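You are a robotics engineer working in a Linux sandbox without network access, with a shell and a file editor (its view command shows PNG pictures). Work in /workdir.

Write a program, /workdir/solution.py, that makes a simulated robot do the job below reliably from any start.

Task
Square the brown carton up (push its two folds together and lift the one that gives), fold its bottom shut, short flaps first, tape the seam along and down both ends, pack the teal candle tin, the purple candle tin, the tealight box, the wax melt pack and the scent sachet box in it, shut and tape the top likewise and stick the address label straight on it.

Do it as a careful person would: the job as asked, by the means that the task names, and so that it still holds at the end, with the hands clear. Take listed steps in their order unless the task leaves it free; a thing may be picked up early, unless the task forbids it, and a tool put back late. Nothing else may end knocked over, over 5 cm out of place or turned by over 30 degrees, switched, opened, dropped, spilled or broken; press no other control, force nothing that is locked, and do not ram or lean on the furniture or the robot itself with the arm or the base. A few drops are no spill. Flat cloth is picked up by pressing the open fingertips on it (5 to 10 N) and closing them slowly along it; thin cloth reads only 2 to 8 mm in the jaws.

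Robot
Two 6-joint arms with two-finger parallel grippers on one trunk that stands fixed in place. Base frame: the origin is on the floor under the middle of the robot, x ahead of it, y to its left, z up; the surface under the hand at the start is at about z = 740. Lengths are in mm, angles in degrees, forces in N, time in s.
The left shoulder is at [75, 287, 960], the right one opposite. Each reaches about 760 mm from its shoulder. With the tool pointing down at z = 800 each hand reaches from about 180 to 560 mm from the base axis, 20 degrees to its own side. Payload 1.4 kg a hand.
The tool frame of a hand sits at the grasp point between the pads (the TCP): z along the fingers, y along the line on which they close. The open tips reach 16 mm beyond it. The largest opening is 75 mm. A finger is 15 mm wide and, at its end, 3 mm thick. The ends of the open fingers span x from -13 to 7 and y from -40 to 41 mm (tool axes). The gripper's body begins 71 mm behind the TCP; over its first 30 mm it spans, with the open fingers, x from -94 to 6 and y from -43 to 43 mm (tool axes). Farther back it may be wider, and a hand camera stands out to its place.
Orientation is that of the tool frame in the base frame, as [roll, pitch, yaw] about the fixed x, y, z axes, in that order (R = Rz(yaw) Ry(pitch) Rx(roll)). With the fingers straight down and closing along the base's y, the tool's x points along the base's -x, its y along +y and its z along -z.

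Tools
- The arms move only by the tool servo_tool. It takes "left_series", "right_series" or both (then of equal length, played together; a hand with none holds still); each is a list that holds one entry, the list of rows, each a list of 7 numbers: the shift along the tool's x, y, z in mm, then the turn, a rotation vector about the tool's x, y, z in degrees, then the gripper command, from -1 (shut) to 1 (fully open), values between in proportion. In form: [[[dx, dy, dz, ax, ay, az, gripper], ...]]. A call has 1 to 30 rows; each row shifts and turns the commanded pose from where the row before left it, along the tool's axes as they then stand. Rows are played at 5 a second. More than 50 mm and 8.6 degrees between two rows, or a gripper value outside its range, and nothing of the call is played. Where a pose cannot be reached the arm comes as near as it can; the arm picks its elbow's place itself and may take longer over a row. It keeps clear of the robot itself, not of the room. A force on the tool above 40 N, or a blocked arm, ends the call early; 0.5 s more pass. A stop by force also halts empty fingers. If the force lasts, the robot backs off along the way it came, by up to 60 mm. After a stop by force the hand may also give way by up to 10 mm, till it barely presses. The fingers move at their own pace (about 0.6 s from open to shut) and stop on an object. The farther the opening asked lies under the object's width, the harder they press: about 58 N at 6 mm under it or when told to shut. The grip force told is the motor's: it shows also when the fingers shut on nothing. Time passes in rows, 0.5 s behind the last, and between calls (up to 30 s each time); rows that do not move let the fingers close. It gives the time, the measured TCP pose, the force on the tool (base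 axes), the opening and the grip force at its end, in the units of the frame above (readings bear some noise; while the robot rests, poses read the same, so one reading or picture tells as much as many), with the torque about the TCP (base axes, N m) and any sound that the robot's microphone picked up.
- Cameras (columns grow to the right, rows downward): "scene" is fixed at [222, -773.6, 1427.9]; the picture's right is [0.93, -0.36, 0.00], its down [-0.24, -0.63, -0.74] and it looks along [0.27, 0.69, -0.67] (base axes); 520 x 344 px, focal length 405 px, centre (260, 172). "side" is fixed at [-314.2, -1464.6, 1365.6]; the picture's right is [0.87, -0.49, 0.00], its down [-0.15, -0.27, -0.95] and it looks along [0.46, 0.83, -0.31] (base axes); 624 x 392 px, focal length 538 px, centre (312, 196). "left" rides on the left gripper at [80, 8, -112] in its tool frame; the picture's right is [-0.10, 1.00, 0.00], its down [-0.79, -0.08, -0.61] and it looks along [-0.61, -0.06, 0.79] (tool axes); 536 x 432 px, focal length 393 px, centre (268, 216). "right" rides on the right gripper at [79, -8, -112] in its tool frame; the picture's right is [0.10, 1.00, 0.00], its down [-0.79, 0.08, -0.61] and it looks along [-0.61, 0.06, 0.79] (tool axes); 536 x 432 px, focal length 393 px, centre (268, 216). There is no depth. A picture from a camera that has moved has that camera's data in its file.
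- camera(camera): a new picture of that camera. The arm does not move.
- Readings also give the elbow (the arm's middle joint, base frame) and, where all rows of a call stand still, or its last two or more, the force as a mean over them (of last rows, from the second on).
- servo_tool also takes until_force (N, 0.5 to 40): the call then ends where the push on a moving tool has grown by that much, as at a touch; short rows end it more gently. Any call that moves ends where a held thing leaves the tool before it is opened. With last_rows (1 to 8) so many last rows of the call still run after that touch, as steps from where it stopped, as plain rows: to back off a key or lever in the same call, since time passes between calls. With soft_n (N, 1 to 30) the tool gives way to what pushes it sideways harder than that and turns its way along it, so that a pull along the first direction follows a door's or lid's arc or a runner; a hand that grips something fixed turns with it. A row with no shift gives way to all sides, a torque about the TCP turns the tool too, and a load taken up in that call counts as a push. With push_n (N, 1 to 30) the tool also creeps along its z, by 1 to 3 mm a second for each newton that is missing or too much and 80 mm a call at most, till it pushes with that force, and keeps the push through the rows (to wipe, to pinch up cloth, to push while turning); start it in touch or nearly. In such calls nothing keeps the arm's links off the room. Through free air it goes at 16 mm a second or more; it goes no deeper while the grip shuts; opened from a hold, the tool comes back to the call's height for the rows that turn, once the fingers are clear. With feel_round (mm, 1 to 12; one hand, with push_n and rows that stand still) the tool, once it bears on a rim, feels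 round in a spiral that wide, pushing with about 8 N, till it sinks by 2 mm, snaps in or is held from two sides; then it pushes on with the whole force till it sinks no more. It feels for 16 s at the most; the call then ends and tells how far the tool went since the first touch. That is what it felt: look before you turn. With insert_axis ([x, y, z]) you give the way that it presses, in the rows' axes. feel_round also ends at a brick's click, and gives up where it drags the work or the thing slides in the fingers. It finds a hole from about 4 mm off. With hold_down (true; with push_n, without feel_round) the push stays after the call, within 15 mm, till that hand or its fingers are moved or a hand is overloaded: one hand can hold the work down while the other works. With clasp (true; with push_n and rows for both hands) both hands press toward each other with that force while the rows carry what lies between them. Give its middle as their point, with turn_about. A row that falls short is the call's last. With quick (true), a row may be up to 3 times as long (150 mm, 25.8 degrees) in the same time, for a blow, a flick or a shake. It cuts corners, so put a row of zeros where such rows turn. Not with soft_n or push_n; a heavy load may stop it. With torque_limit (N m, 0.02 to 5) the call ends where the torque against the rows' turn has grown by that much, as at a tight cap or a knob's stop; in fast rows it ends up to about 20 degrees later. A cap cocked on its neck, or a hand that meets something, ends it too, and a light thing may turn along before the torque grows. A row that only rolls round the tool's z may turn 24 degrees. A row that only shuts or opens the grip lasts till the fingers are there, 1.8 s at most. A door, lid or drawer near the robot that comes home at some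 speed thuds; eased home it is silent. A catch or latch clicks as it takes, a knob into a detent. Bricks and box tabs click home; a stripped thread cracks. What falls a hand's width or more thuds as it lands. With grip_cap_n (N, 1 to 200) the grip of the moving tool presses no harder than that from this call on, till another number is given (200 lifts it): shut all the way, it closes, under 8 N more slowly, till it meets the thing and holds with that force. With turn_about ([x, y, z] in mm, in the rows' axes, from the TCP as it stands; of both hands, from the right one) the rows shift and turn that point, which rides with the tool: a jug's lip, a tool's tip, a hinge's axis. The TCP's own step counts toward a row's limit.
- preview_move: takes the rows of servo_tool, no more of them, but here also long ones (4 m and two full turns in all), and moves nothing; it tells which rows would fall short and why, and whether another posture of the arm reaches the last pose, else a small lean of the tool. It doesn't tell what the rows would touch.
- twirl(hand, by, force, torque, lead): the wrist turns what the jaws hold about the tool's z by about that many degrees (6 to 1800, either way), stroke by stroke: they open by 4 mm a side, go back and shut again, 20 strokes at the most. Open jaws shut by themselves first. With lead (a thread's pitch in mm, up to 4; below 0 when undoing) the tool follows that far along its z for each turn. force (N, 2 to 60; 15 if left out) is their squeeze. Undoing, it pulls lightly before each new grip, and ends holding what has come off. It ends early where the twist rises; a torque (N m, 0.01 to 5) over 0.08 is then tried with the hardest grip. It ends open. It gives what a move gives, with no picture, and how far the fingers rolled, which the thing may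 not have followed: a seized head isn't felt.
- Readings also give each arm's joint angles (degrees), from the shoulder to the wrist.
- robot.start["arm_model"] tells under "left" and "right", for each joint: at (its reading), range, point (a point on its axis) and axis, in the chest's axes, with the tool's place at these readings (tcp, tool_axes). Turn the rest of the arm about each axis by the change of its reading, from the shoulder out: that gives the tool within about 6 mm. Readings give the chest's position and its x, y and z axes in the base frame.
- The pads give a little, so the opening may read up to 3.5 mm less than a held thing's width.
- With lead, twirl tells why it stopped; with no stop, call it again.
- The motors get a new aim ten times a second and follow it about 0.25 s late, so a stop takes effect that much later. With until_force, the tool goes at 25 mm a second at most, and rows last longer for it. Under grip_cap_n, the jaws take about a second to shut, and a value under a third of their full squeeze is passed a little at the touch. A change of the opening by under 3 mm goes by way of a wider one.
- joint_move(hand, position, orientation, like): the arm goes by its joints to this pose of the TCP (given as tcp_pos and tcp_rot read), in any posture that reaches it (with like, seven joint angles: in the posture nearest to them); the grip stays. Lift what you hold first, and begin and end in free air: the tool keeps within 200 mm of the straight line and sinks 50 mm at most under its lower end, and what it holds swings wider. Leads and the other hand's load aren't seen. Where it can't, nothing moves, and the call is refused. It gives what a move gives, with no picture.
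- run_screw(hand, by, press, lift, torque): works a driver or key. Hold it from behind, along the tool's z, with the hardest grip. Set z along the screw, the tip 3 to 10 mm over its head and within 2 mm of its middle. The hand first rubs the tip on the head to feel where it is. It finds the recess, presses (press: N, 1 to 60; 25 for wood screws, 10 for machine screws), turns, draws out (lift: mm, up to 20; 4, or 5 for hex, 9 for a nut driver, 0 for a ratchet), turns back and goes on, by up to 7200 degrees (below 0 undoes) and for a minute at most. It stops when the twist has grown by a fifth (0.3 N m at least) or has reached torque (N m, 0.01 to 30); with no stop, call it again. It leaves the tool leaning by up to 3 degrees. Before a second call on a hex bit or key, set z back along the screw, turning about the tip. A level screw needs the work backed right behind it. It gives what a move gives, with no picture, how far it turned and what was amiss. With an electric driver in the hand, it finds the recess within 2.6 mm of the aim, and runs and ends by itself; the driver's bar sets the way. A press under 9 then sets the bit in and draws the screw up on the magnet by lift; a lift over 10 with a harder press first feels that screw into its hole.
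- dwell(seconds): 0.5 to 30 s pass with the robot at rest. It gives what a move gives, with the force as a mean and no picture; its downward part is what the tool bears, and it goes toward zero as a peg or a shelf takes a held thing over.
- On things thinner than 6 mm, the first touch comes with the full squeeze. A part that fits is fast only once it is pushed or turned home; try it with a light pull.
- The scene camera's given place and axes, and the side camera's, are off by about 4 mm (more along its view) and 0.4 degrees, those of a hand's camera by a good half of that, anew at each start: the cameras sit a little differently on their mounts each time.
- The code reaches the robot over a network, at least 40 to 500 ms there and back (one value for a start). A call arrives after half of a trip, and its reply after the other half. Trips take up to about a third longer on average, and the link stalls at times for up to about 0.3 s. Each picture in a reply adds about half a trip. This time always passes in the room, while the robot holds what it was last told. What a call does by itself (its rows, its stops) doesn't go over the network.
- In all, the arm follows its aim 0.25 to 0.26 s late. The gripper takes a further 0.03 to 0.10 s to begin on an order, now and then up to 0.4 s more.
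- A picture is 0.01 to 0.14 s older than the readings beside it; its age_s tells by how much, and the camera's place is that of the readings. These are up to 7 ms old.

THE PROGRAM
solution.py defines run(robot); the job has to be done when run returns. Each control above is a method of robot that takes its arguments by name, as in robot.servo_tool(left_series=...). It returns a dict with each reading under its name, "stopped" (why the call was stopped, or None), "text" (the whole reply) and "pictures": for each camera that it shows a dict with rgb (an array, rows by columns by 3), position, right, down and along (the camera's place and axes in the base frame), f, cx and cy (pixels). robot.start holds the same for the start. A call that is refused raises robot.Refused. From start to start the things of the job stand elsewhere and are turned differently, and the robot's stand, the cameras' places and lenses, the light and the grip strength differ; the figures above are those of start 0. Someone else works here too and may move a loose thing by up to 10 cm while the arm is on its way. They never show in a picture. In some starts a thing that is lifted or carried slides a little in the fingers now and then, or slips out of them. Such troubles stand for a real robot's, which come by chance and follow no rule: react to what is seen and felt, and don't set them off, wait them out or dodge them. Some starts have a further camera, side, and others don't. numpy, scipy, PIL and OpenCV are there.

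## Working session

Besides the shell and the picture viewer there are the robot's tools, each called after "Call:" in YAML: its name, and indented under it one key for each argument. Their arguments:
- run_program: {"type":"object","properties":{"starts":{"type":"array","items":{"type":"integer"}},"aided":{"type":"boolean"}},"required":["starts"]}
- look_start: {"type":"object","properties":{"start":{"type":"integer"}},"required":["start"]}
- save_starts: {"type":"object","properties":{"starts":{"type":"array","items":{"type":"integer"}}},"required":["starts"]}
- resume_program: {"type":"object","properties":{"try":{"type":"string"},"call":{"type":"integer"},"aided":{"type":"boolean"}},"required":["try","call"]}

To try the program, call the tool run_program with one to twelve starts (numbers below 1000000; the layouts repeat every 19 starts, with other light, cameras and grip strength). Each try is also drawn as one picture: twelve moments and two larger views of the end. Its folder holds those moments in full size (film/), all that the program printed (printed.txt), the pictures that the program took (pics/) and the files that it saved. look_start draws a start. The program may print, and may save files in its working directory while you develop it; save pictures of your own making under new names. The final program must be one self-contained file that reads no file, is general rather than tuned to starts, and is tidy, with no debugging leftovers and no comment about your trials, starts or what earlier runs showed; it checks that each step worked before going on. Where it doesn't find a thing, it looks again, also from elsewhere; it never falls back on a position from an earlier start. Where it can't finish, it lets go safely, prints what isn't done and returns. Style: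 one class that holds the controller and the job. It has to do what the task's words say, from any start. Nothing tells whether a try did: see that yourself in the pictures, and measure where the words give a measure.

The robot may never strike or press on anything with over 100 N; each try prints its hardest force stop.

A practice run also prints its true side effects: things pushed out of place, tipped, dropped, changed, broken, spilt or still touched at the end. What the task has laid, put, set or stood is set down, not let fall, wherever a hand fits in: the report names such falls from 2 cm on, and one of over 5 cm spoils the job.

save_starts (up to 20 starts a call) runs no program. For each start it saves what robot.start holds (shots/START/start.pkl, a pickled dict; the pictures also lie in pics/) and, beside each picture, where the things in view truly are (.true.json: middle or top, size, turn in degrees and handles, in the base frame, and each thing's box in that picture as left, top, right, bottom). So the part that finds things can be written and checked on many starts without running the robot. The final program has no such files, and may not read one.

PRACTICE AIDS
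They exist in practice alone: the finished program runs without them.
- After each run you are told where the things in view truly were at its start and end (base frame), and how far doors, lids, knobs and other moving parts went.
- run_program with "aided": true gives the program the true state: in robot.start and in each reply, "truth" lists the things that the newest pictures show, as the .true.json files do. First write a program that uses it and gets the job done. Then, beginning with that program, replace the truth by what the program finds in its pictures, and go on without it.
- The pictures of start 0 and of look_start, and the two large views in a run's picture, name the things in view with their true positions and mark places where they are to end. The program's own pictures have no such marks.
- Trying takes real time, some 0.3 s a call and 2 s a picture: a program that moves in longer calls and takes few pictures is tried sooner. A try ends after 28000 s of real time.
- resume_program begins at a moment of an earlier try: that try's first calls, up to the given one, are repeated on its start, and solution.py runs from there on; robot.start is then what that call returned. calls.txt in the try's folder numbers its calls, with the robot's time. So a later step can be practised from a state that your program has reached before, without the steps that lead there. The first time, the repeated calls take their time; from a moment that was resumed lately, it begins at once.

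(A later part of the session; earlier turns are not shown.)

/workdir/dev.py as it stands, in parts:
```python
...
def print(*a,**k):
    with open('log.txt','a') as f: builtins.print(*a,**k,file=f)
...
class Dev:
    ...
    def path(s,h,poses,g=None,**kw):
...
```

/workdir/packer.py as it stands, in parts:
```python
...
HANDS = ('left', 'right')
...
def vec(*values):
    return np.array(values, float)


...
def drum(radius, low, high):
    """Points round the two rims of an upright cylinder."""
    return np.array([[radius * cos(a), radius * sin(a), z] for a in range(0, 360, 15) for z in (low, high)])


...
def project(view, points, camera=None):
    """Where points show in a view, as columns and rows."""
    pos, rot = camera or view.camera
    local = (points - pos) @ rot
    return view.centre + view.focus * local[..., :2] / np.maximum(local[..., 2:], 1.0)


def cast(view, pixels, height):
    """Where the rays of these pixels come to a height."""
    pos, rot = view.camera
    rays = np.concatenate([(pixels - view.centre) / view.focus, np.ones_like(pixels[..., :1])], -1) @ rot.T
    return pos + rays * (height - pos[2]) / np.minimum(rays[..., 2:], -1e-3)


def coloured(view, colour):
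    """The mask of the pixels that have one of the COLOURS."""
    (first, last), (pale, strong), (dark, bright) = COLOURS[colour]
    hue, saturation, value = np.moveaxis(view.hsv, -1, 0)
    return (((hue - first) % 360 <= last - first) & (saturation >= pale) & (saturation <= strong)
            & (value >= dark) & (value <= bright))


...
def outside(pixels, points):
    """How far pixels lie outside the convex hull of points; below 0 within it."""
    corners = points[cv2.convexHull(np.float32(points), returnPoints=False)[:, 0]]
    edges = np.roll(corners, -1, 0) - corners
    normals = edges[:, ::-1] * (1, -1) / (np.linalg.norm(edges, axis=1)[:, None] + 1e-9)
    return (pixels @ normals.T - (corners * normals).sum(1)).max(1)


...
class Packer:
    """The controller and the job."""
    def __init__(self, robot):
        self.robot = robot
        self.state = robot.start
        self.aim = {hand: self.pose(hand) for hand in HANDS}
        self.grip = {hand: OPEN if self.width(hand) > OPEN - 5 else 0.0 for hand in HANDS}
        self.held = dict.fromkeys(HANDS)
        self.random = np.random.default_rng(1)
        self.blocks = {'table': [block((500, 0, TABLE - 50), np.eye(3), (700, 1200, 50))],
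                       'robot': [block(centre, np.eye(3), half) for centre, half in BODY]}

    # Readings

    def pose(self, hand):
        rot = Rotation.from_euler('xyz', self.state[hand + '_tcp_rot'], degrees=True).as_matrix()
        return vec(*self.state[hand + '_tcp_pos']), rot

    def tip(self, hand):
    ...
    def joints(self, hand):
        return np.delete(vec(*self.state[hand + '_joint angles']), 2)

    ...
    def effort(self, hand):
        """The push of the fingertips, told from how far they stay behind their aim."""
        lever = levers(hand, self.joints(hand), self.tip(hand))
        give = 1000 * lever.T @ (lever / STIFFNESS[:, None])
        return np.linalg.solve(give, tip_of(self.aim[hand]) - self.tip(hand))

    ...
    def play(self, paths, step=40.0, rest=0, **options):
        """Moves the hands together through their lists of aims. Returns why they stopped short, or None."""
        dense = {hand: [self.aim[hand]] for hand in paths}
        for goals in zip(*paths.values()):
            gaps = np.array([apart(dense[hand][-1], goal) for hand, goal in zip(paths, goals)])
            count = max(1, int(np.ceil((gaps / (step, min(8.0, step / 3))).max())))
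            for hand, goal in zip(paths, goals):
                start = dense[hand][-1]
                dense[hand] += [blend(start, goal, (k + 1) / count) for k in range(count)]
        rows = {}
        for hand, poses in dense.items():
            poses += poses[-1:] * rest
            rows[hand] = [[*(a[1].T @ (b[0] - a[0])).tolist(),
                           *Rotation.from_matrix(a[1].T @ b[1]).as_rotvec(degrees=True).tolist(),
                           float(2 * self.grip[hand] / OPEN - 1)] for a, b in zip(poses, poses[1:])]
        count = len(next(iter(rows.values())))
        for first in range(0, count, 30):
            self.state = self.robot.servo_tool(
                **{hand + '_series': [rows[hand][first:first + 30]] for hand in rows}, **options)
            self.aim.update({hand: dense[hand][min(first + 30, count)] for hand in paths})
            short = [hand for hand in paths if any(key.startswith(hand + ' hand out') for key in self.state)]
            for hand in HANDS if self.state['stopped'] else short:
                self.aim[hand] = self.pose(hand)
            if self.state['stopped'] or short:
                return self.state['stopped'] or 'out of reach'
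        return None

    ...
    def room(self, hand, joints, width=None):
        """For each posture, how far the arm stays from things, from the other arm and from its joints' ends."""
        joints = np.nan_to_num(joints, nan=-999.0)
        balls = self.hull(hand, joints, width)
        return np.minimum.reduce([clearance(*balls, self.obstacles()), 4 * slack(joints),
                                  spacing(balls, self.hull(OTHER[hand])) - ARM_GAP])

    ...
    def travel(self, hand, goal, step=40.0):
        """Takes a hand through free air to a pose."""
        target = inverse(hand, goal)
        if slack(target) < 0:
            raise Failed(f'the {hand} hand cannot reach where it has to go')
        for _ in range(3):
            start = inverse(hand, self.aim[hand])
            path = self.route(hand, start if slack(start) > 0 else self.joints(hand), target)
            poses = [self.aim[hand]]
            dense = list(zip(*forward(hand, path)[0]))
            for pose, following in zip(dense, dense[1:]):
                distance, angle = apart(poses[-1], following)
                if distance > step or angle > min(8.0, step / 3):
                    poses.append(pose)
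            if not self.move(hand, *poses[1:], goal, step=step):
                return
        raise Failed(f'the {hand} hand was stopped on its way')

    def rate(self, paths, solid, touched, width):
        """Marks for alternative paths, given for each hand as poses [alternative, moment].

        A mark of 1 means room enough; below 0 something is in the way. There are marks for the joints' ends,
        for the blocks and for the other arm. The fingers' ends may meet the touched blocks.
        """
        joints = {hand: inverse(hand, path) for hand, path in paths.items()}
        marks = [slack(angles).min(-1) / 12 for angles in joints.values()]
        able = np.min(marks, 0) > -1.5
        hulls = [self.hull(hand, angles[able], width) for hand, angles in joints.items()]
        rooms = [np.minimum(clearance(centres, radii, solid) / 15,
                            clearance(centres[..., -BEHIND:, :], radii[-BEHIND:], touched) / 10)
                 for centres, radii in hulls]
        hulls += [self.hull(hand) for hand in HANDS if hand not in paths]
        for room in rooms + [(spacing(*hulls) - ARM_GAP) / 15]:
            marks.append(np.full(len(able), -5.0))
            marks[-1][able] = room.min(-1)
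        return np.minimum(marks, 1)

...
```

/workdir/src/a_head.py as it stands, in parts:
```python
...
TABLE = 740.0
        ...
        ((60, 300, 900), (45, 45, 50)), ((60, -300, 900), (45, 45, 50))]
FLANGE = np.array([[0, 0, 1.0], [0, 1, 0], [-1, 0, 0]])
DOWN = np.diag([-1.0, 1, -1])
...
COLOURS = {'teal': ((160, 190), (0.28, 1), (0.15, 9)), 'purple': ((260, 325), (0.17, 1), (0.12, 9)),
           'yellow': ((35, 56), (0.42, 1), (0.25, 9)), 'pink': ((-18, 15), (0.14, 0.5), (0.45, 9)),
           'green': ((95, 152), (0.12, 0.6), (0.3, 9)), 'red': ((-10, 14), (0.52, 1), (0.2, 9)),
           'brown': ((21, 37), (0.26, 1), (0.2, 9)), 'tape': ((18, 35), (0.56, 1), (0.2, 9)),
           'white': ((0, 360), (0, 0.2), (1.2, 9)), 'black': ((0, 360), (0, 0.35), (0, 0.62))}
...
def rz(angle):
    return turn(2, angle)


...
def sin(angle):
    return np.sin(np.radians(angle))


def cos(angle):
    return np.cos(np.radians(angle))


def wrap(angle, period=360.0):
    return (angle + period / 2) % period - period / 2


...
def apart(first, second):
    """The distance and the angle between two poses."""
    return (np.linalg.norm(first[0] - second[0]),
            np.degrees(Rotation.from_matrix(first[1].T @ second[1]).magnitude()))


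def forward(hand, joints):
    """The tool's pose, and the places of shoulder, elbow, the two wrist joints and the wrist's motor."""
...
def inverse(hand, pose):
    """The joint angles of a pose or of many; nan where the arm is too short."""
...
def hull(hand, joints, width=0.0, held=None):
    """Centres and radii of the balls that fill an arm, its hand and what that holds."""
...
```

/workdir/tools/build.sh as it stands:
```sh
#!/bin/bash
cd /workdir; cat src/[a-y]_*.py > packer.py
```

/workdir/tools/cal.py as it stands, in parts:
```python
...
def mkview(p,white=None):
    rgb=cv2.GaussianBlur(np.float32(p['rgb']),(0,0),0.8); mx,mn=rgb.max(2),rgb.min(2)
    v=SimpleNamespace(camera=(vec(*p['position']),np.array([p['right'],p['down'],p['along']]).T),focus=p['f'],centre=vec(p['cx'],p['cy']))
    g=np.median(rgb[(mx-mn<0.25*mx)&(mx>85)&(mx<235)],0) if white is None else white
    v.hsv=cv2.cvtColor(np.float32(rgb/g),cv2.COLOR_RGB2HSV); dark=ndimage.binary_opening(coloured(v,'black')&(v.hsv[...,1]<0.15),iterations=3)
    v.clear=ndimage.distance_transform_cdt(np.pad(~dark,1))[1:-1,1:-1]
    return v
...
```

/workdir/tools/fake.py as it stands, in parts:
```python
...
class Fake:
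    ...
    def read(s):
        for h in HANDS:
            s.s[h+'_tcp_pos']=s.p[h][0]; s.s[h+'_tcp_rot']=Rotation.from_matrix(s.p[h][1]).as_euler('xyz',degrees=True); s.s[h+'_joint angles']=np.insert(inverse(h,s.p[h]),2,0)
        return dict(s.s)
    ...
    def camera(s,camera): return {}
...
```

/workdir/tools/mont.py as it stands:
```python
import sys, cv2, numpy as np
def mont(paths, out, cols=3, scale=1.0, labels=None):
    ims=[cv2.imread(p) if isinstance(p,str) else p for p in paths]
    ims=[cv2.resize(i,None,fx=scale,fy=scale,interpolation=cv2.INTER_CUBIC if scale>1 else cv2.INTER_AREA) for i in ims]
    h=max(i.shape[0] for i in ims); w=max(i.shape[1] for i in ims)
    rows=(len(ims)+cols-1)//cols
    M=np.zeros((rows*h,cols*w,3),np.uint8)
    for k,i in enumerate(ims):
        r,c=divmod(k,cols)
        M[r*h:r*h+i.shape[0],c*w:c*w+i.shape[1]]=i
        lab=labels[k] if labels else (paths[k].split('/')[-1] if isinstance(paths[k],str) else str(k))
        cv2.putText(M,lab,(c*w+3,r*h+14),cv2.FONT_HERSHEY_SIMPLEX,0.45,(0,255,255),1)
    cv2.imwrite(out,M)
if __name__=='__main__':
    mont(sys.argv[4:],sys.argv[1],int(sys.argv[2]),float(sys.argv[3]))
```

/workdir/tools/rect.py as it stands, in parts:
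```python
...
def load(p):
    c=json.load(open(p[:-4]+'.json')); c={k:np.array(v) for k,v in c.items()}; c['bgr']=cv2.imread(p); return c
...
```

View /workdir/view/a.png

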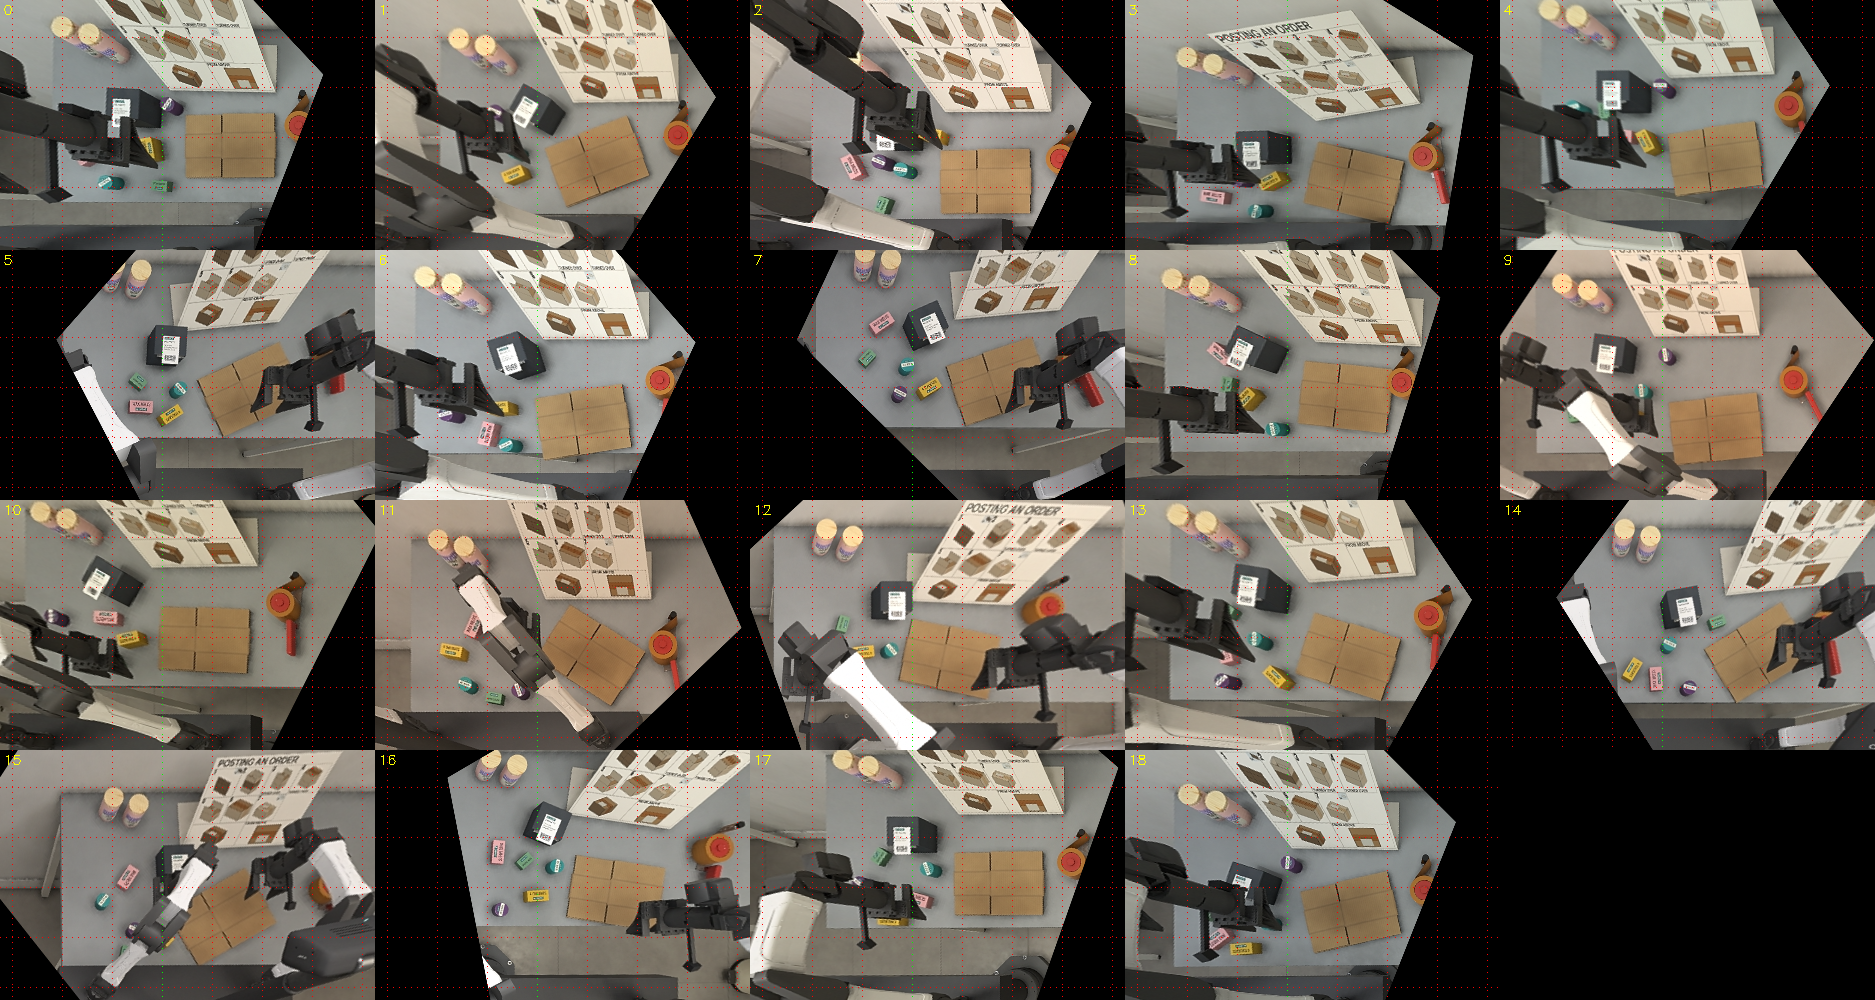

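```bash
cd /workdir && cat > /tmp/r.py <<'E'
import sys,pickle; sys.path.insert(0,'/workdir'); sys.path.insert(0,'/workdir/tools')
from cal import *; from mont import mont
ims=[]
D=pickle.load(open(f'runs/033_start0/data.pkl','rb'))
for k in (0,5,20):
    c,p,T,st=D[k]; v=mkview(p); im=p['rgb'][:,:,::-1].copy()
    for h in HANDS:
        C,r=hull(h,np.delete(vec(*st[h+'_joint angles']),2),75); z=((C-v.camera[0])@v.camera[1])[:,2]
        for u,zz,rr in zip(project(v,C),z,r):
            if zz>rr+15: cv2.circle(im,tuple(int(a) for a in u),int(v.focus*rr/zz),(0,255,0))
    ims.append(im[::-1,::-1].copy() if k else im)
    if k:
        R=Rotation.from_euler('xyz',st[c+'_tcp_rot'],degrees=True).as_matrix(); np.set_printoptions(precision=3); print(c,R.T@(v.camera[0]-st[c+'_tcp_pos']),R.T@v.camera[1])
        print(apart(forward(c,np.delete(vec(*st[c+'_joint angles']),2))[0],(vec(*st[c+'_tcp_pos']),R)),inverse(c,(vec(*st[c+'_tcp_pos']),R)),st[c+'_joint angles'])
mont(ims,'view/a.png',3,1)
E
python /tmp/r.py
```

```text
left [  79.481    8.374 -110.942] [[-0.096 -0.786 -0.61 ]
 [ 0.995 -0.078 -0.057]
 [-0.003 -0.613  0.79 ]]
(np.float64(0.1878545027850804), np.float64(0.025852407950606844)) [ 18.004   3.854 106.842  60.72   78.91   -3.817] [18.0, 3.8, 0.0, 106.9, 60.7, 78.9, -3.8]
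right [  79.166   -8.41  -112.714] [[ 0.099 -0.786 -0.61 ]
 [ 0.995  0.078  0.06 ]
 [ 0.001 -0.613  0.79 ]]
(np.float64(0.3229014506383354), np.float64(0.08468728610305054)) [ 49.748   5.173  95.463  74.001 101.374   3.801] [49.8, 5.2, 0.0, 95.5, 74.0, 101.4, 3.8]
```

View /workdir/view/a.png

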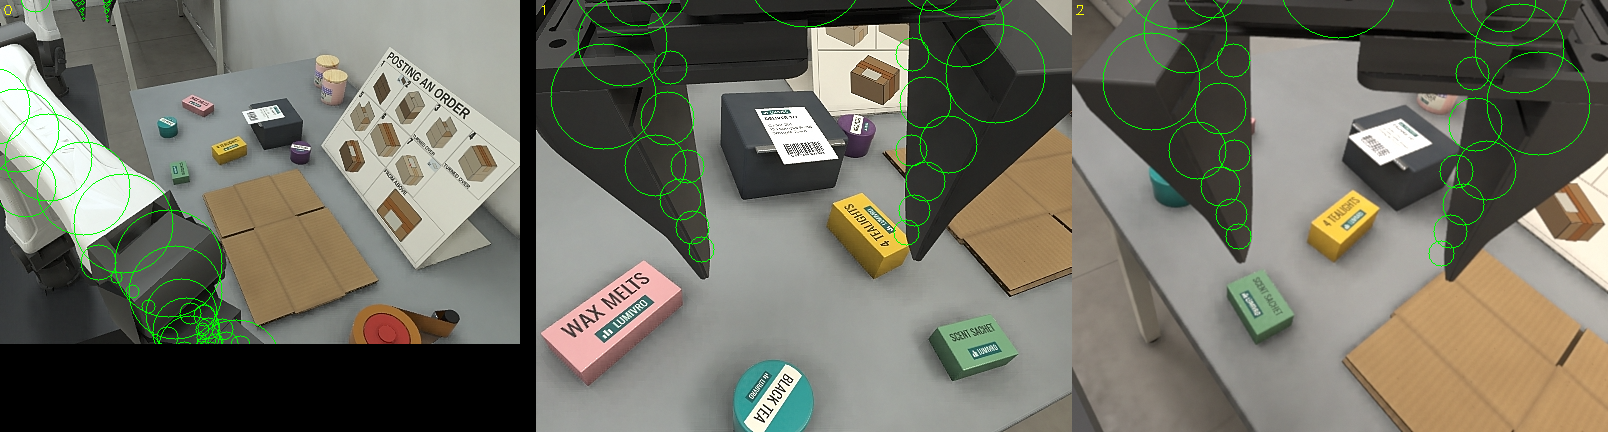

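```bash
cd /workdir && cat > src/a_sight.py <<'E'


def prism(length, width, low, high, middle=(0, 0)):
    """The corners of an upright box."""
    return np.array([[middle[0] + x * length / 2, middle[1] + y * width / 2, z]
                     for x in (-1, 1) for y in (-1, 1) for z in (low, high)])


def drum(radius, low, high, middle=(0, 0)):
    """Points round the two rims of an upright cylinder."""
    return np.array([[middle[0] + radius * cos(angle), middle[1] + radius * sin(angle), z]
                     for angle in range(0, 360, 15) for z in (low, high)])


def placed(parts, place):
    """The parts of a thing that stands on the table at place: x, y and yaw."""
    return [part @ rz(place[2]).T + vec(place[0], place[1], TABLE) for part in parts]


def corrected(pose, error):
    """A pose turned and shifted in its own axes."""
    return pose[0] + pose[1] @ error[3:], pose[1] @ Rotation.from_rotvec(error[:3], degrees=True).as_matrix()


def true_pose(hand, pose, error):
    """Where a tool truly is that reads this pose, given the errors of its six joints and of its mount."""
    joints = inverse(hand, pose)
    return corrected(forward(hand, joints + error[:6])[0], error[6:]) if slack(joints) > -90 else pose


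def read_pose(hand, pose, error):
    """What a tool reads that truly has this pose."""
    joints = inverse(hand, corrected(pose, -error[6:]))
    return forward(hand, joints - error[:6])[0] if slack(joints) > -90 else pose


def true_camera(view, error):
    """The pose of a view's camera, given the error of its arm or of its mount."""
    if view.name not in HANDS:
        return corrected(view.stated, error)
    pos, rot = true_pose(view.name, view.tool, error)
    change = rot @ view.tool[1].T
    return pos + change @ (view.stated[0] - view.tool[0]), change @ view.stated[1]


def project(view, points):
    """Where points show in a view, as columns and rows."""
    local = (points - view.camera[0]) @ view.camera[1]
    return view.centre + view.focus * local[..., :2] / np.maximum(local[..., 2:], 10.0)


def cast(view, pixels, height):
    """Where the rays of these pixels come to a height."""
    pos, rot = view.camera
    rays = np.concatenate([(pixels - view.centre) / view.focus, np.ones(pixels.shape[:-1] + (1,))], -1) @ rot.T
    return pos + rays * (height - pos[2]) / np.minimum(rays[..., 2:], -1e-3)


def sample(view, image, points):
    """The values of an image at points of the room; nan where they are hidden or out of view."""
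    columns, rows = np.moveaxis(np.round(project(view, points)).astype(int), -1, 0)
    inside = (columns >= 0) & (columns < image.shape[1]) & (rows >= 0) & (rows < image.shape[0])
    columns, rows = columns * inside, rows * inside
    return np.where(inside & (view.clear[rows, columns] > 1), image[rows, columns], np.nan)


def coloured(view, colour):
    """The mask of the pixels that have one of the COLOURS."""
    (first, last), (pale, strong), (dark, bright) = COLOURS[colour]
    hue, saturation, value = np.moveaxis(view.hsv, -1, 0)
    return (((hue - first) % 360 <= last - first) & (saturation >= pale) & (saturation <= strong)
            & (value >= dark) & (value <= bright))


def patches(view, colour):
    """A colour's mask without holes, and its patches' outlines but for the stretches that are hidden."""
    if colour not in view.patches:
        mask = np.uint8(coloured(view, colour) & (view.clear > 0))
        mask = cv2.morphologyEx(mask, cv2.MORPH_OPEN, np.ones((2, 2)), anchor=(0, 0))
        mask = cv2.morphologyEx(np.roll(mask, (1, 1), (0, 1)), cv2.MORPH_CLOSE, np.ones((3, 3)))
        contours = sorted(cv2.findContours(mask, cv2.RETR_EXTERNAL, cv2.CHAIN_APPROX_NONE)[0], key=len)[::-1]
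        cv2.drawContours(mask, contours, -1, 1, cv2.FILLED)
        outlines = [points[view.clear[points[:, 1], points[:, 0]] > 3] for points in (c[:, 0] for c in contours)]
        view.patches[colour] = mask, [points[::len(points) // 150 + 1] for points in outlines if len(points) > 12]
    return view.patches[colour]


def outside(pixels, points):
    """How far pixels lie outside the convex hull of points; below 0 within it."""
    corners = points[cv2.convexHull(np.float32(points), returnPoints=False)[:, 0]]
    edges = np.roll(corners, -1, 0) - corners
    normals = edges[:, ::-1] * (1, -1) / (np.linalg.norm(edges, axis=1)[:, None] + 1e-9)
    return (pixels @ normals.T - (corners * normals).sum(1)).max(1)


def misfit(view, pixels, parts):
    """How far the pixels of a patch's rim lie from the outline of a thing made of convex parts."""
    return np.min([outside(pixels, project(view, part)) for part in parts], 0) + 0.8


def magnification(view, parts):
    """Pixels to the mm."""
    return view.focus / max((parts[0].mean(0) - view.camera[0]) @ view.camera[1][:, 2], 60.0)


def rim(view, colour, parts, gate):
    """The pixels of a colour's outlines that lie within gate mm of a thing's outline."""
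    pixels = np.vstack(patches(view, colour)[1] + [np.zeros((0, 2))])
    return pixels[np.abs(misfit(view, pixels, parts)) < gate * magnification(view, parts) + 1.5]


def fit(views, colour, shape, guess, gates=(30, 10, 4)):
    """The numbers, near a guess, for which shape gives the parts that match a colour's outlines."""
    numbers = guess = np.array(guess, float)
    for gate in gates:
        rims = [(view, rim(view, colour, shape(numbers), gate)) for view in views]

        def residuals(trial):
            parts = shape(trial)
            return np.concatenate([misfit(view, pixels, parts) for view, pixels in rims] + [(trial - guess) / 15])

        numbers = least_squares(residuals, numbers, loss='soft_l1', max_nfev=12, ftol=1e-3).x
    return numbers


def match(views, colour, parts):
    """How well a thing agrees with a colour along its outline (1 at best), and the share of that which is seen."""
    inner, outer, share = [], [], 0.0
    for view in views:
        size = magnification(view, parts)
        outlines = [project(view, part) for part in parts]
        ring = []
        for points in outlines:
            corners = points[cv2.convexHull(np.float32(points), returnPoints=False)[:, 0]]
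            closed = np.vstack([corners, corners[:1]])
            run = np.concatenate([[0], np.cumsum(np.linalg.norm(np.diff(closed, axis=0), axis=1))])
            stops = np.linspace(0, run[-1], 61)
            ring.append(np.stack([np.interp(stops, run, closed[:, k]) for k in (0, 1)], -1))
        middles = np.vstack([(points[1:] + points[:-1]) / 2 for points in ring])
        steps = np.vstack([np.diff(points, axis=0) for points in ring])
        normals = steps[:, ::-1] * (1, -1) / (np.linalg.norm(steps, axis=1)[:, None] + 1e-9) * (1.5 + 3 * size)
        bare = np.min([outside(middles + normals, points) for points in outlines], 0) > 0
        columns, rows = np.round(np.stack([middles - normals, middles + normals])[:, bare]).astype(int).transpose(2, 0, 1)
        height, width = view.clear.shape
        columns, rows = np.clip(columns, 0, width - 1), np.clip(rows, 0, height - 1)
        seen = (view.clear[rows, columns] > 1).all(0)
        within, without = patches(view, colour)[0][rows, columns][:, seen]
        inner += list(within)
        outer += list(without)
        share += seen.mean()
    return (np.mean(np.array(inner) > np.array(outer)) if inner else 0.0), share


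def search(view, colour, parts):
    """The place at which a thing best matches a patch of its colour in a view, or None."""
    best, mark = None, 0.0
    for pixels in patches(view, colour)[1][:5]:
        middle = parts[0].mean(0)
        points = cast(view, pixels, TABLE + middle[2])
        centre = (points.min(0) + points.max(0)) / 2
        span = np.ptp(points, axis=0).max() / np.ptp(np.vstack(parts), axis=0).max()
        if not (0.25 < span < 3 and 120 < centre[0] < 900 and -850 < centre[1] < 560):
            continue
        guesses = [vec(*(centre - rz(yaw) @ middle)[:2], yaw) for yaw in range(-90, 91, 15)]
        guess = min(guesses, key=lambda place: np.abs(misfit(view, pixels, placed(parts, place))).mean())
        place = fit([view], colour, lambda place: placed(parts, place), guess, (40, 12, 5))
        agreed, share = match([view], colour, placed(parts, place))
        if agreed > 0.6 and share > 0.4 and agreed * share > mark:
            best, mark = place, agreed * share
    return best
E
python - <<'E'
s=open('/workdir/src/b_motion.py').read()
s=s.replace("""        self.aim = {hand: self.pose(hand) for hand in HANDS}
""","""        self.error = {'left': np.zeros(12), 'right': np.zeros(12), 'scene': np.zeros(6)}
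        self.command = {hand: self.reading(hand) for hand in HANDS}
""")
s=s.replace("""    def pose(self, hand):
        rot = Rotation.from_euler('xyz', self.state[hand + '_tcp_rot'], degrees=True).as_matrix()
        return vec(*self.state[hand + '_tcp_pos']), rot
""","""    def reading(self, hand):
        rot = Rotation.from_euler('xyz', self.state[hand + '_tcp_rot'], degrees=True).as_matrix()
        return vec(*self.state[hand + '_tcp_pos']), rot

    def pose(self, hand):
        return true_pose(hand, self.reading(hand), self.error[hand])

    def aim(self, hand):
        return true_pose(hand, self.command[hand], self.error[hand])
""")
s=s.replace("return np.delete(vec(*self.state[hand + '_joint angles']), 2)","""return inverse(hand, self.pose(hand))

    def slack(self, hand, joints):
        return slack(joints - self.error[hand][:6])""")
s=s.replace("""        dense = {hand: [self.aim[hand]] for hand in paths}
        for goals in zip(*paths.values()):
""","""        dense = {hand: [self.command[hand]] for hand in paths}
        for goals in zip(*paths.values()):
            goals = [read_pose(hand, goal, self.error[hand]) for hand, goal in zip(paths, goals)]
""")
s=s.replace("self.aim.update({hand: dense","self.command.update({hand: dense").replace("self.aim[hand] = self.pose(hand)","self.command[hand] = self.reading(hand)").replace("self.aim[hand]","self.aim(hand)")
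s=s.replace("4 * slack(joints),","4 * self.slack(hand, joints),").replace("marks = [slack(angles).min(-1) / 12 for angles in joints.values()]","marks = [self.slack(hand, angles).min(-1) / 12 for hand, angles in joints.items()]").replace("if slack(target) < 0:","if self.slack(hand, target) < 0:")
s=s.replace("""        self.held = dict.fromkeys(HANDS)
""","""        self.held = dict.fromkeys(HANDS)
        self.grey = {}
        self.places = {}
        self.shapes = dict(SHAPES)
""")
open('/workdir/src/b_motion.py','w').write(s)
E
cat >> src/a_sight.py <<'E'


# Each thing's colour and its convex parts
TEAL, PURPLE, TEALIGHTS, WAX, SACHET = ('teal candle tin', 'purple candle tin', 'tealight box', 'wax melt pack',
                                        'scent sachet box')
CARTON, GUN, LABEL = 'carton', 'tape gun', 'label'
GOODS = (TEAL, PURPLE, TEALIGHTS, WAX, SACHET)
SHAPES = {TEAL: ('teal', [drum(27, 0, 38)]), PURPLE: ('purple', [drum(27, 0, 38)]),
          TEALIGHTS: ('yellow', [prism(82, 42, 0, 36)]), WAX: ('pink', [prism(90, 46, 0, 24)]),
          SACHET: ('green', [prism(60, 40, 0, 22)]), CARTON: ('brown', [prism(254, 364, 0, 8)]),
          GUN: ('red', [drum(38, 52, 54, (37, 10)), prism(125, 22, 14, 44, (-90, -17))]),
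          LABEL: ('white', [prism(100, 60, 75, 75.5)])}
E
cat > src/c_survey.py <<'E'

    # Sight

    def look(self, camera):
        """A new view of a camera: its picture in hue, saturation and brightness, and what the robot hides in it."""
        picture = self.robot.camera(camera=camera)['pictures'][camera]
        view = SimpleNamespace(
            name=camera, focus=picture['f'], centre=vec(picture['cx'], picture['cy']) - 0.5, patches={},
            stated=(vec(*picture['position']), np.array([picture[key] for key in ('right', 'down', 'along')]).T),
            tool=self.reading(camera) if camera in HANDS else None)
        view.camera = true_camera(view, self.error[camera])
        rgb = cv2.GaussianBlur(np.float32(picture['rgb']), (0, 0), 0.7)
        height, width = rgb.shape[:2]
        spots = cast(view, np.stack(np.meshgrid(np.arange(0, width, 4), np.arange(0, height, 4)), -1), TABLE)
        coarse = rgb[::4, ::4]
        table = ((np.abs(spots - (480, -130, TABLE)) < (220, 520, 1)).all(-1) & (np.abs(coarse.max(-1) - 160) < 75)
                 & (coarse.min(-1) > 0.75 * coarse.max(-1)))
        greys = self.grey.setdefault(camera, [])
        if table.mean() > 0.1 or not greys:
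            greys.append(np.median(coarse[table], 0) if table.any() else vec(150, 150, 150))
        view.hsv = cv2.cvtColor(np.float32(rgb / np.median(greys, 0)), cv2.COLOR_RGB2HSV)
        hidden, near = np.zeros((2, height, width), np.uint8)
        for hand in HANDS:
            centres, radii = hull(hand, self.joints(hand), self.width(hand))
            depths = ((centres - view.camera[0]) @ view.camera[1])[:, 2]
            for pixel, depth, radius in zip(np.round(project(view, centres)).astype(int), depths, radii):
                if depth > radius + 15:
                    cv2.circle(near, pixel.tolist(), int(view.focus * (radius + 18) / depth), 1, -1)
                    if radius > 25 and hand != camera:
                        cv2.circle(hidden, pixel.tolist(), int(view.focus * (radius + 8) / depth), 1, -1)
        hidden |= cv2.morphologyEx(near & coloured(view, 'black'), cv2.MORPH_OPEN, np.ones((5, 5)))
        view.clear = ndimage.distance_transform_cdt(np.pad(hidden == 0, 1))[1:-1, 1:-1]
        return view

    def calibrate(self, views):
        """Finds the things, and the errors of arms and cameras that make all views agree on their places."""
        sights = []
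        for name, (colour, parts) in self.shapes.items():
            found = [(view, search(view, colour, parts)) for view in views]
            found = [(view, place) for view, place in found if place is not None]
            if found:
                spots = np.array([place[:2] for _, place in found])
                gaps = np.linalg.norm(spots[:, None] - spots, axis=-1)
                typical = np.minimum(gaps, 80).sum(0).argmin()
                self.places[name] = found[typical][1]
                sights += [(view, name, rim(view, colour, placed(parts, place), 5))
                           for (view, place), gap in zip(found, gaps[typical]) if gap < 80]
        self.adjust(sights)
        sights = []
        for name, place in self.places.items():
            colour, parts = self.shapes[name]
            for view in views:
                agreed, share = match([view], colour, placed(parts, place))
                if agreed > 0.5 and share > 0.2:
                    sights.append((view, name, rim(view, colour, placed(parts, place), 3)))
        self.adjust(sights)

    def adjust(self, sights):
        """Refines errors and places so that each (view, thing, rim) fits."""
        sights = [(view, name, pixels[::len(pixels) // 40 + 1]) for view, name, pixels in sights if len(pixels)]
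        views = list({id(view): view for view, _, _ in sights}.values())
        values = {**self.error, **self.places}
        ends = np.cumsum([len(value) for value in values.values()])
        spans = {name: slice(end - len(values[name]), end) for name, end in zip(values, ends)}
        spread = np.concatenate([ARM_SPREAD, ARM_SPREAD, SCENE_SPREAD])

        def residuals(numbers):
            for view in views:
                view.camera = true_camera(view, numbers[spans[view.name]])
            parts = {name: placed(self.shapes[name][1], numbers[spans[name]]) for name in self.places}
            return np.concatenate([misfit(view, pixels, parts[name]) for view, name, pixels in sights]
                                  + [2.5 * numbers[:len(spread)] / spread])

        pattern = []
        for view, name, pixels in sights:
            pattern.append(np.zeros((len(pixels), ends[-1])))
            pattern[-1][:, spans[view.name]] = pattern[-1][:, spans[name]] = 1
        numbers = least_squares(residuals, np.concatenate(list(values.values())), loss='soft_l1', x_scale='jac',
                                jac_sparsity=np.vstack(pattern + [np.eye(len(spread), ends[-1])]),
                                max_nfev=25, ftol=1e-4).x
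        residuals(numbers)
        for name, span in spans.items():
            (self.error if name in self.error else self.places)[name] = numbers[span]
E
python - <<'E'
s=open('/workdir/src/a_head.py').read()
s=s.replace("""FLANGE =""","""ARM_SPREAD = [0.5, 0.8, 1.0, 2, 2, 3, 0.6, 0.6, 1.5, 2, 2, 2]     # how far joints and tool are apt to be off
SCENE_SPREAD = [0.4, 0.4, 0.4, 4, 4, 8]
FLANGE =""",1)
open('/workdir/src/a_head.py','w').write(s)
E
tools/build.sh
cat > tools/cal2.py <<'E'
import sys,pickle,glob,time; sys.path.insert(0,'/workdir'); sys.path.insert(0,'/workdir/tools')
from packer import *
from mont import mont
np.set_printoptions(precision=1,suppress=True,linewidth=170)
class Replay:
    def __init__(s,D): s.start=D[0][3]
    def camera(s,camera): return {'pictures':{camera:s.pic}}
def views(D,idx):
    r=Replay(D); p=Packer(r); V=[]
    for k in idx:
        c,r.pic,T,p.state=D[k]; V.append(p.look(c)); V[-1].rgb=r.pic['rgb']
    return p,V
def truth(D):
    G={}
    for c,pic,T,st in D:
        for t in T: G[t['name']+str(t.get('centre'))]=t
    o={}
    for t in G.values():
        n=t['name']; c=t.get('centre')
        if n=='brown carton': o[CARTON]=vec(*(vec(*c)+rz(t['yaw'])[:,0]*75)[:2],t['yaw']+90)
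        elif n=='red tape gun': o[GUN]=vec(*c[:2],t['yaw'])
        elif n=='address label': o[LABEL]=vec(*c[:2],t['yaw']+90)
        elif n in GOODS: o[n]=vec(*c[:2],t['yaw'])
        elif n=='candle tin': o.setdefault('tins',[]).append(vec(*c[:2],0))
    return o
def errs(p,T):
    o=[]
    for n,pl in p.places.items():
        t=min(T['tins'],key=lambda t:np.linalg.norm(t[:2]-pl[:2])) if 'tin' in n else T.get(n)
        if t is not None: o.append(f"{n[:4]}({pl[0]-t[0]:.0f} {pl[1]-t[1]:.0f}"+(')' if 'tin' in n else f" {wrap(pl[2]-t[2],180):.1f})"))
    return ' '.join(o)
def draw(p,v,extra=()):
    im=v.rgb[:,:,::-1].copy(); im[v.clear==0]//=2
    for parts in [placed(p.shapes[n][1],pl) for n,pl in p.places.items()]+list(extra):
        for part in parts:
            if ((part-v.camera[0])@v.camera[1])[:,2].min()>10: cv2.polylines(im,[cv2.convexHull(np.int32(np.round(project(v,part)*16)))],True,(0,255,0),1,cv2.LINE_AA,4)
    return im[::-1,::-1].copy() if v.name in HANDS else im
if __name__=='__main__':
  ims=[]
  for s in (0,5,12):
    D=pickle.load(open(f'runs/033_start{s}/data.pkl','rb')); T=truth(D)
    for idx in (range(36),[0,1,2,3,4,5,6,17,18,19,20,21,22,33,34],[0,7,8,9,10,11,12,23,24,25,26,27,28,33,35]):
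        t=time.time(); p,V=views(D,idx); t1=time.time(); p.calibrate(V)
        print(s,f'{t1-t:.1f}s {time.time()-t1:.1f}s',errs(p,T)); print('   ',p.error['left'],p.error['right'])
    ims+=[draw(p,V[k]) for k in (2,9,13)]
  mont(ims,'view/a.png',3,0.9)
E
python tools/cal2.py
```

```text
0 0.5s 7.4s teal(-4 4) purp(3 9) teal(-0 6 0.9) wax (-6 6 0.8) scen(-1 4 0.3) cart(6 2 2.0) tape(14 10 -0.7) labe(-3 9 0.8)
    [-0.9  0.2  0.5  1.   1.   2.8  0.   0.  -2.5 -1.8  0.9 -2.1] [ 0.7  0.6  0.1 -0.6  0.8  2.3  0.3  0.1  0.2 -0.5  3.1 -6.3]
0 0.2s 3.5s teal(-7 5) purp(0 10) teal(-3 8 0.9) wax (-10 7 1.4) scen(-3 5 1.0) cart(3 4 1.7) tape(9 9 0.4) labe(-6 10 1.1)
    [-0.8 -0.3  1.   1.2  1.   2.5  0.2 -0.1 -2.9 -0.5  1.8 -1.7] [ 0.9  0.7  0.2 -0.4  0.8  2.6  0.2 -0.1 -0.1 -1.2  4.1 -7.1]
0 0.2s 3.0s teal(-6 4) purp(5 8) teal(-0 5 0.7) wax (-7 6 1.4) scen(-2 2 0.6) cart(6 1 2.1) tape(21 -5 -0.4) labe(-1 9 1.6)
    [-0.7  0.1  0.9  0.6  1.   2.8 -0.  -0.2 -2.8 -0.2  0.2 -4.8] [ 0.9  0.3 -0.2 -0.2  0.9  2.5  0.5  0.1 -0.1  2.8  2.  -6.9]
5 0.4s 8.1s teal(2 -14) purp(8 -8) teal(2 -11 -1.7) wax (5 -11 -1.4) scen(6 -14 -2.0) cart(-7 -20 -1.7) tape(-16 -21 1.9) labe(2 -17 -2.2)
    [ 1.3  0.2 -0.1 -2.9 -0.7 -0.  -0.1 -0.1  0.2  3.6 -0.1 -5.5] [-1.4  0.4  0.6  0.7  2.   2.4  0.3 -0.4 -0.1  0.5  2.7 -4.2]
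5 0.2s 3.2s teal(2 -11) purp(6 -6) teal(1 -8 -1.4) wax (3 -9 -1.0) scen(4 -11 -1.8) cart(-7 -15 -1.6) tape(-7 18 -56.2) labe(-1 -13 -1.2)
    [ 1.1  0.4  0.  -2.8 -0.7 -0.3  0.  -0.3 -0.2  3.9  0.5 -6.7] [-1.   0.4  0.5  0.6  2.2  2.4  0.1 -0.3 -0.1  0.3  2.6 -2.9]
5 0.2s 3.8s teal(4 -13) purp(10 -8) teal(3 -9 -1.7) wax (6 -10 -1.3) scen(7 -13 -2.1) cart(-6 -17 -2.1) tape(-15 -18 -2.1) labe(3 -16 -2.0)
    [ 1.2  0.   0.2 -3.  -0.8 -0.2 -0.4 -0.4  0.1  3.8 -0.2 -4.4] [-1.2  0.7  0.2  0.8  2.   2.6  0.4 -0.3 -0.   0.6  3.  -4.8]
12 0.4s 6.7s teal(-6 9) purp(-14 9) teal(-10 10 1.6) wax (-11 7 1.9) scen(-12 14 1.4) cart(-0 4 1.8) tape(-3 12 1.9) labe(-7 13 2.9)
    [-1.1  0.3  0.4  2.   0.3 -3.3 -0.2 -0.3  0.1  1.9  1.6 -6.2] [ 0.8  0.6  0.3 -1.  -1.5 -2.   0.4 -0.  -0.3 -0.5 -0.3 -1.9]
12 0.2s 3.6s teal(-7 3) purp(-11 5) teal(-10 4 0.8) wax (-11 3 1.2) scen(-11 6 0.1) cart(-6 -2 0.8) tape(-6 10 1.4) labe(-9 5 1.7)
    [-0.2  0.1 -0.   2.3  0.3 -3.3 -0.1 -0.3 -0.   1.5  1.6 -3.8] [ 0.3  0.7  1.2 -1.9 -1.  -1.3 -0.1 -0.1 -0.9  2.6  1.5 -7.3]
12 0.2s 2.7s teal(-7 9) purp(-14 9) teal(-11 10 1.3) wax (-12 7 1.8) scen(-12 14 1.3) cart(-5 6 2.0) tape(-1 13 1.7) labe(-7 13 2.2)
    [-0.9  0.3  0.6  1.7  0.5 -3.3 -0.3 -0.3  0.   2.5  1.1 -8.7] [ 0.9  0.6 -0.  -0.6 -1.6 -1.8  0.7  0.  -0.2  0.3 -0.2 -2.2]
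```

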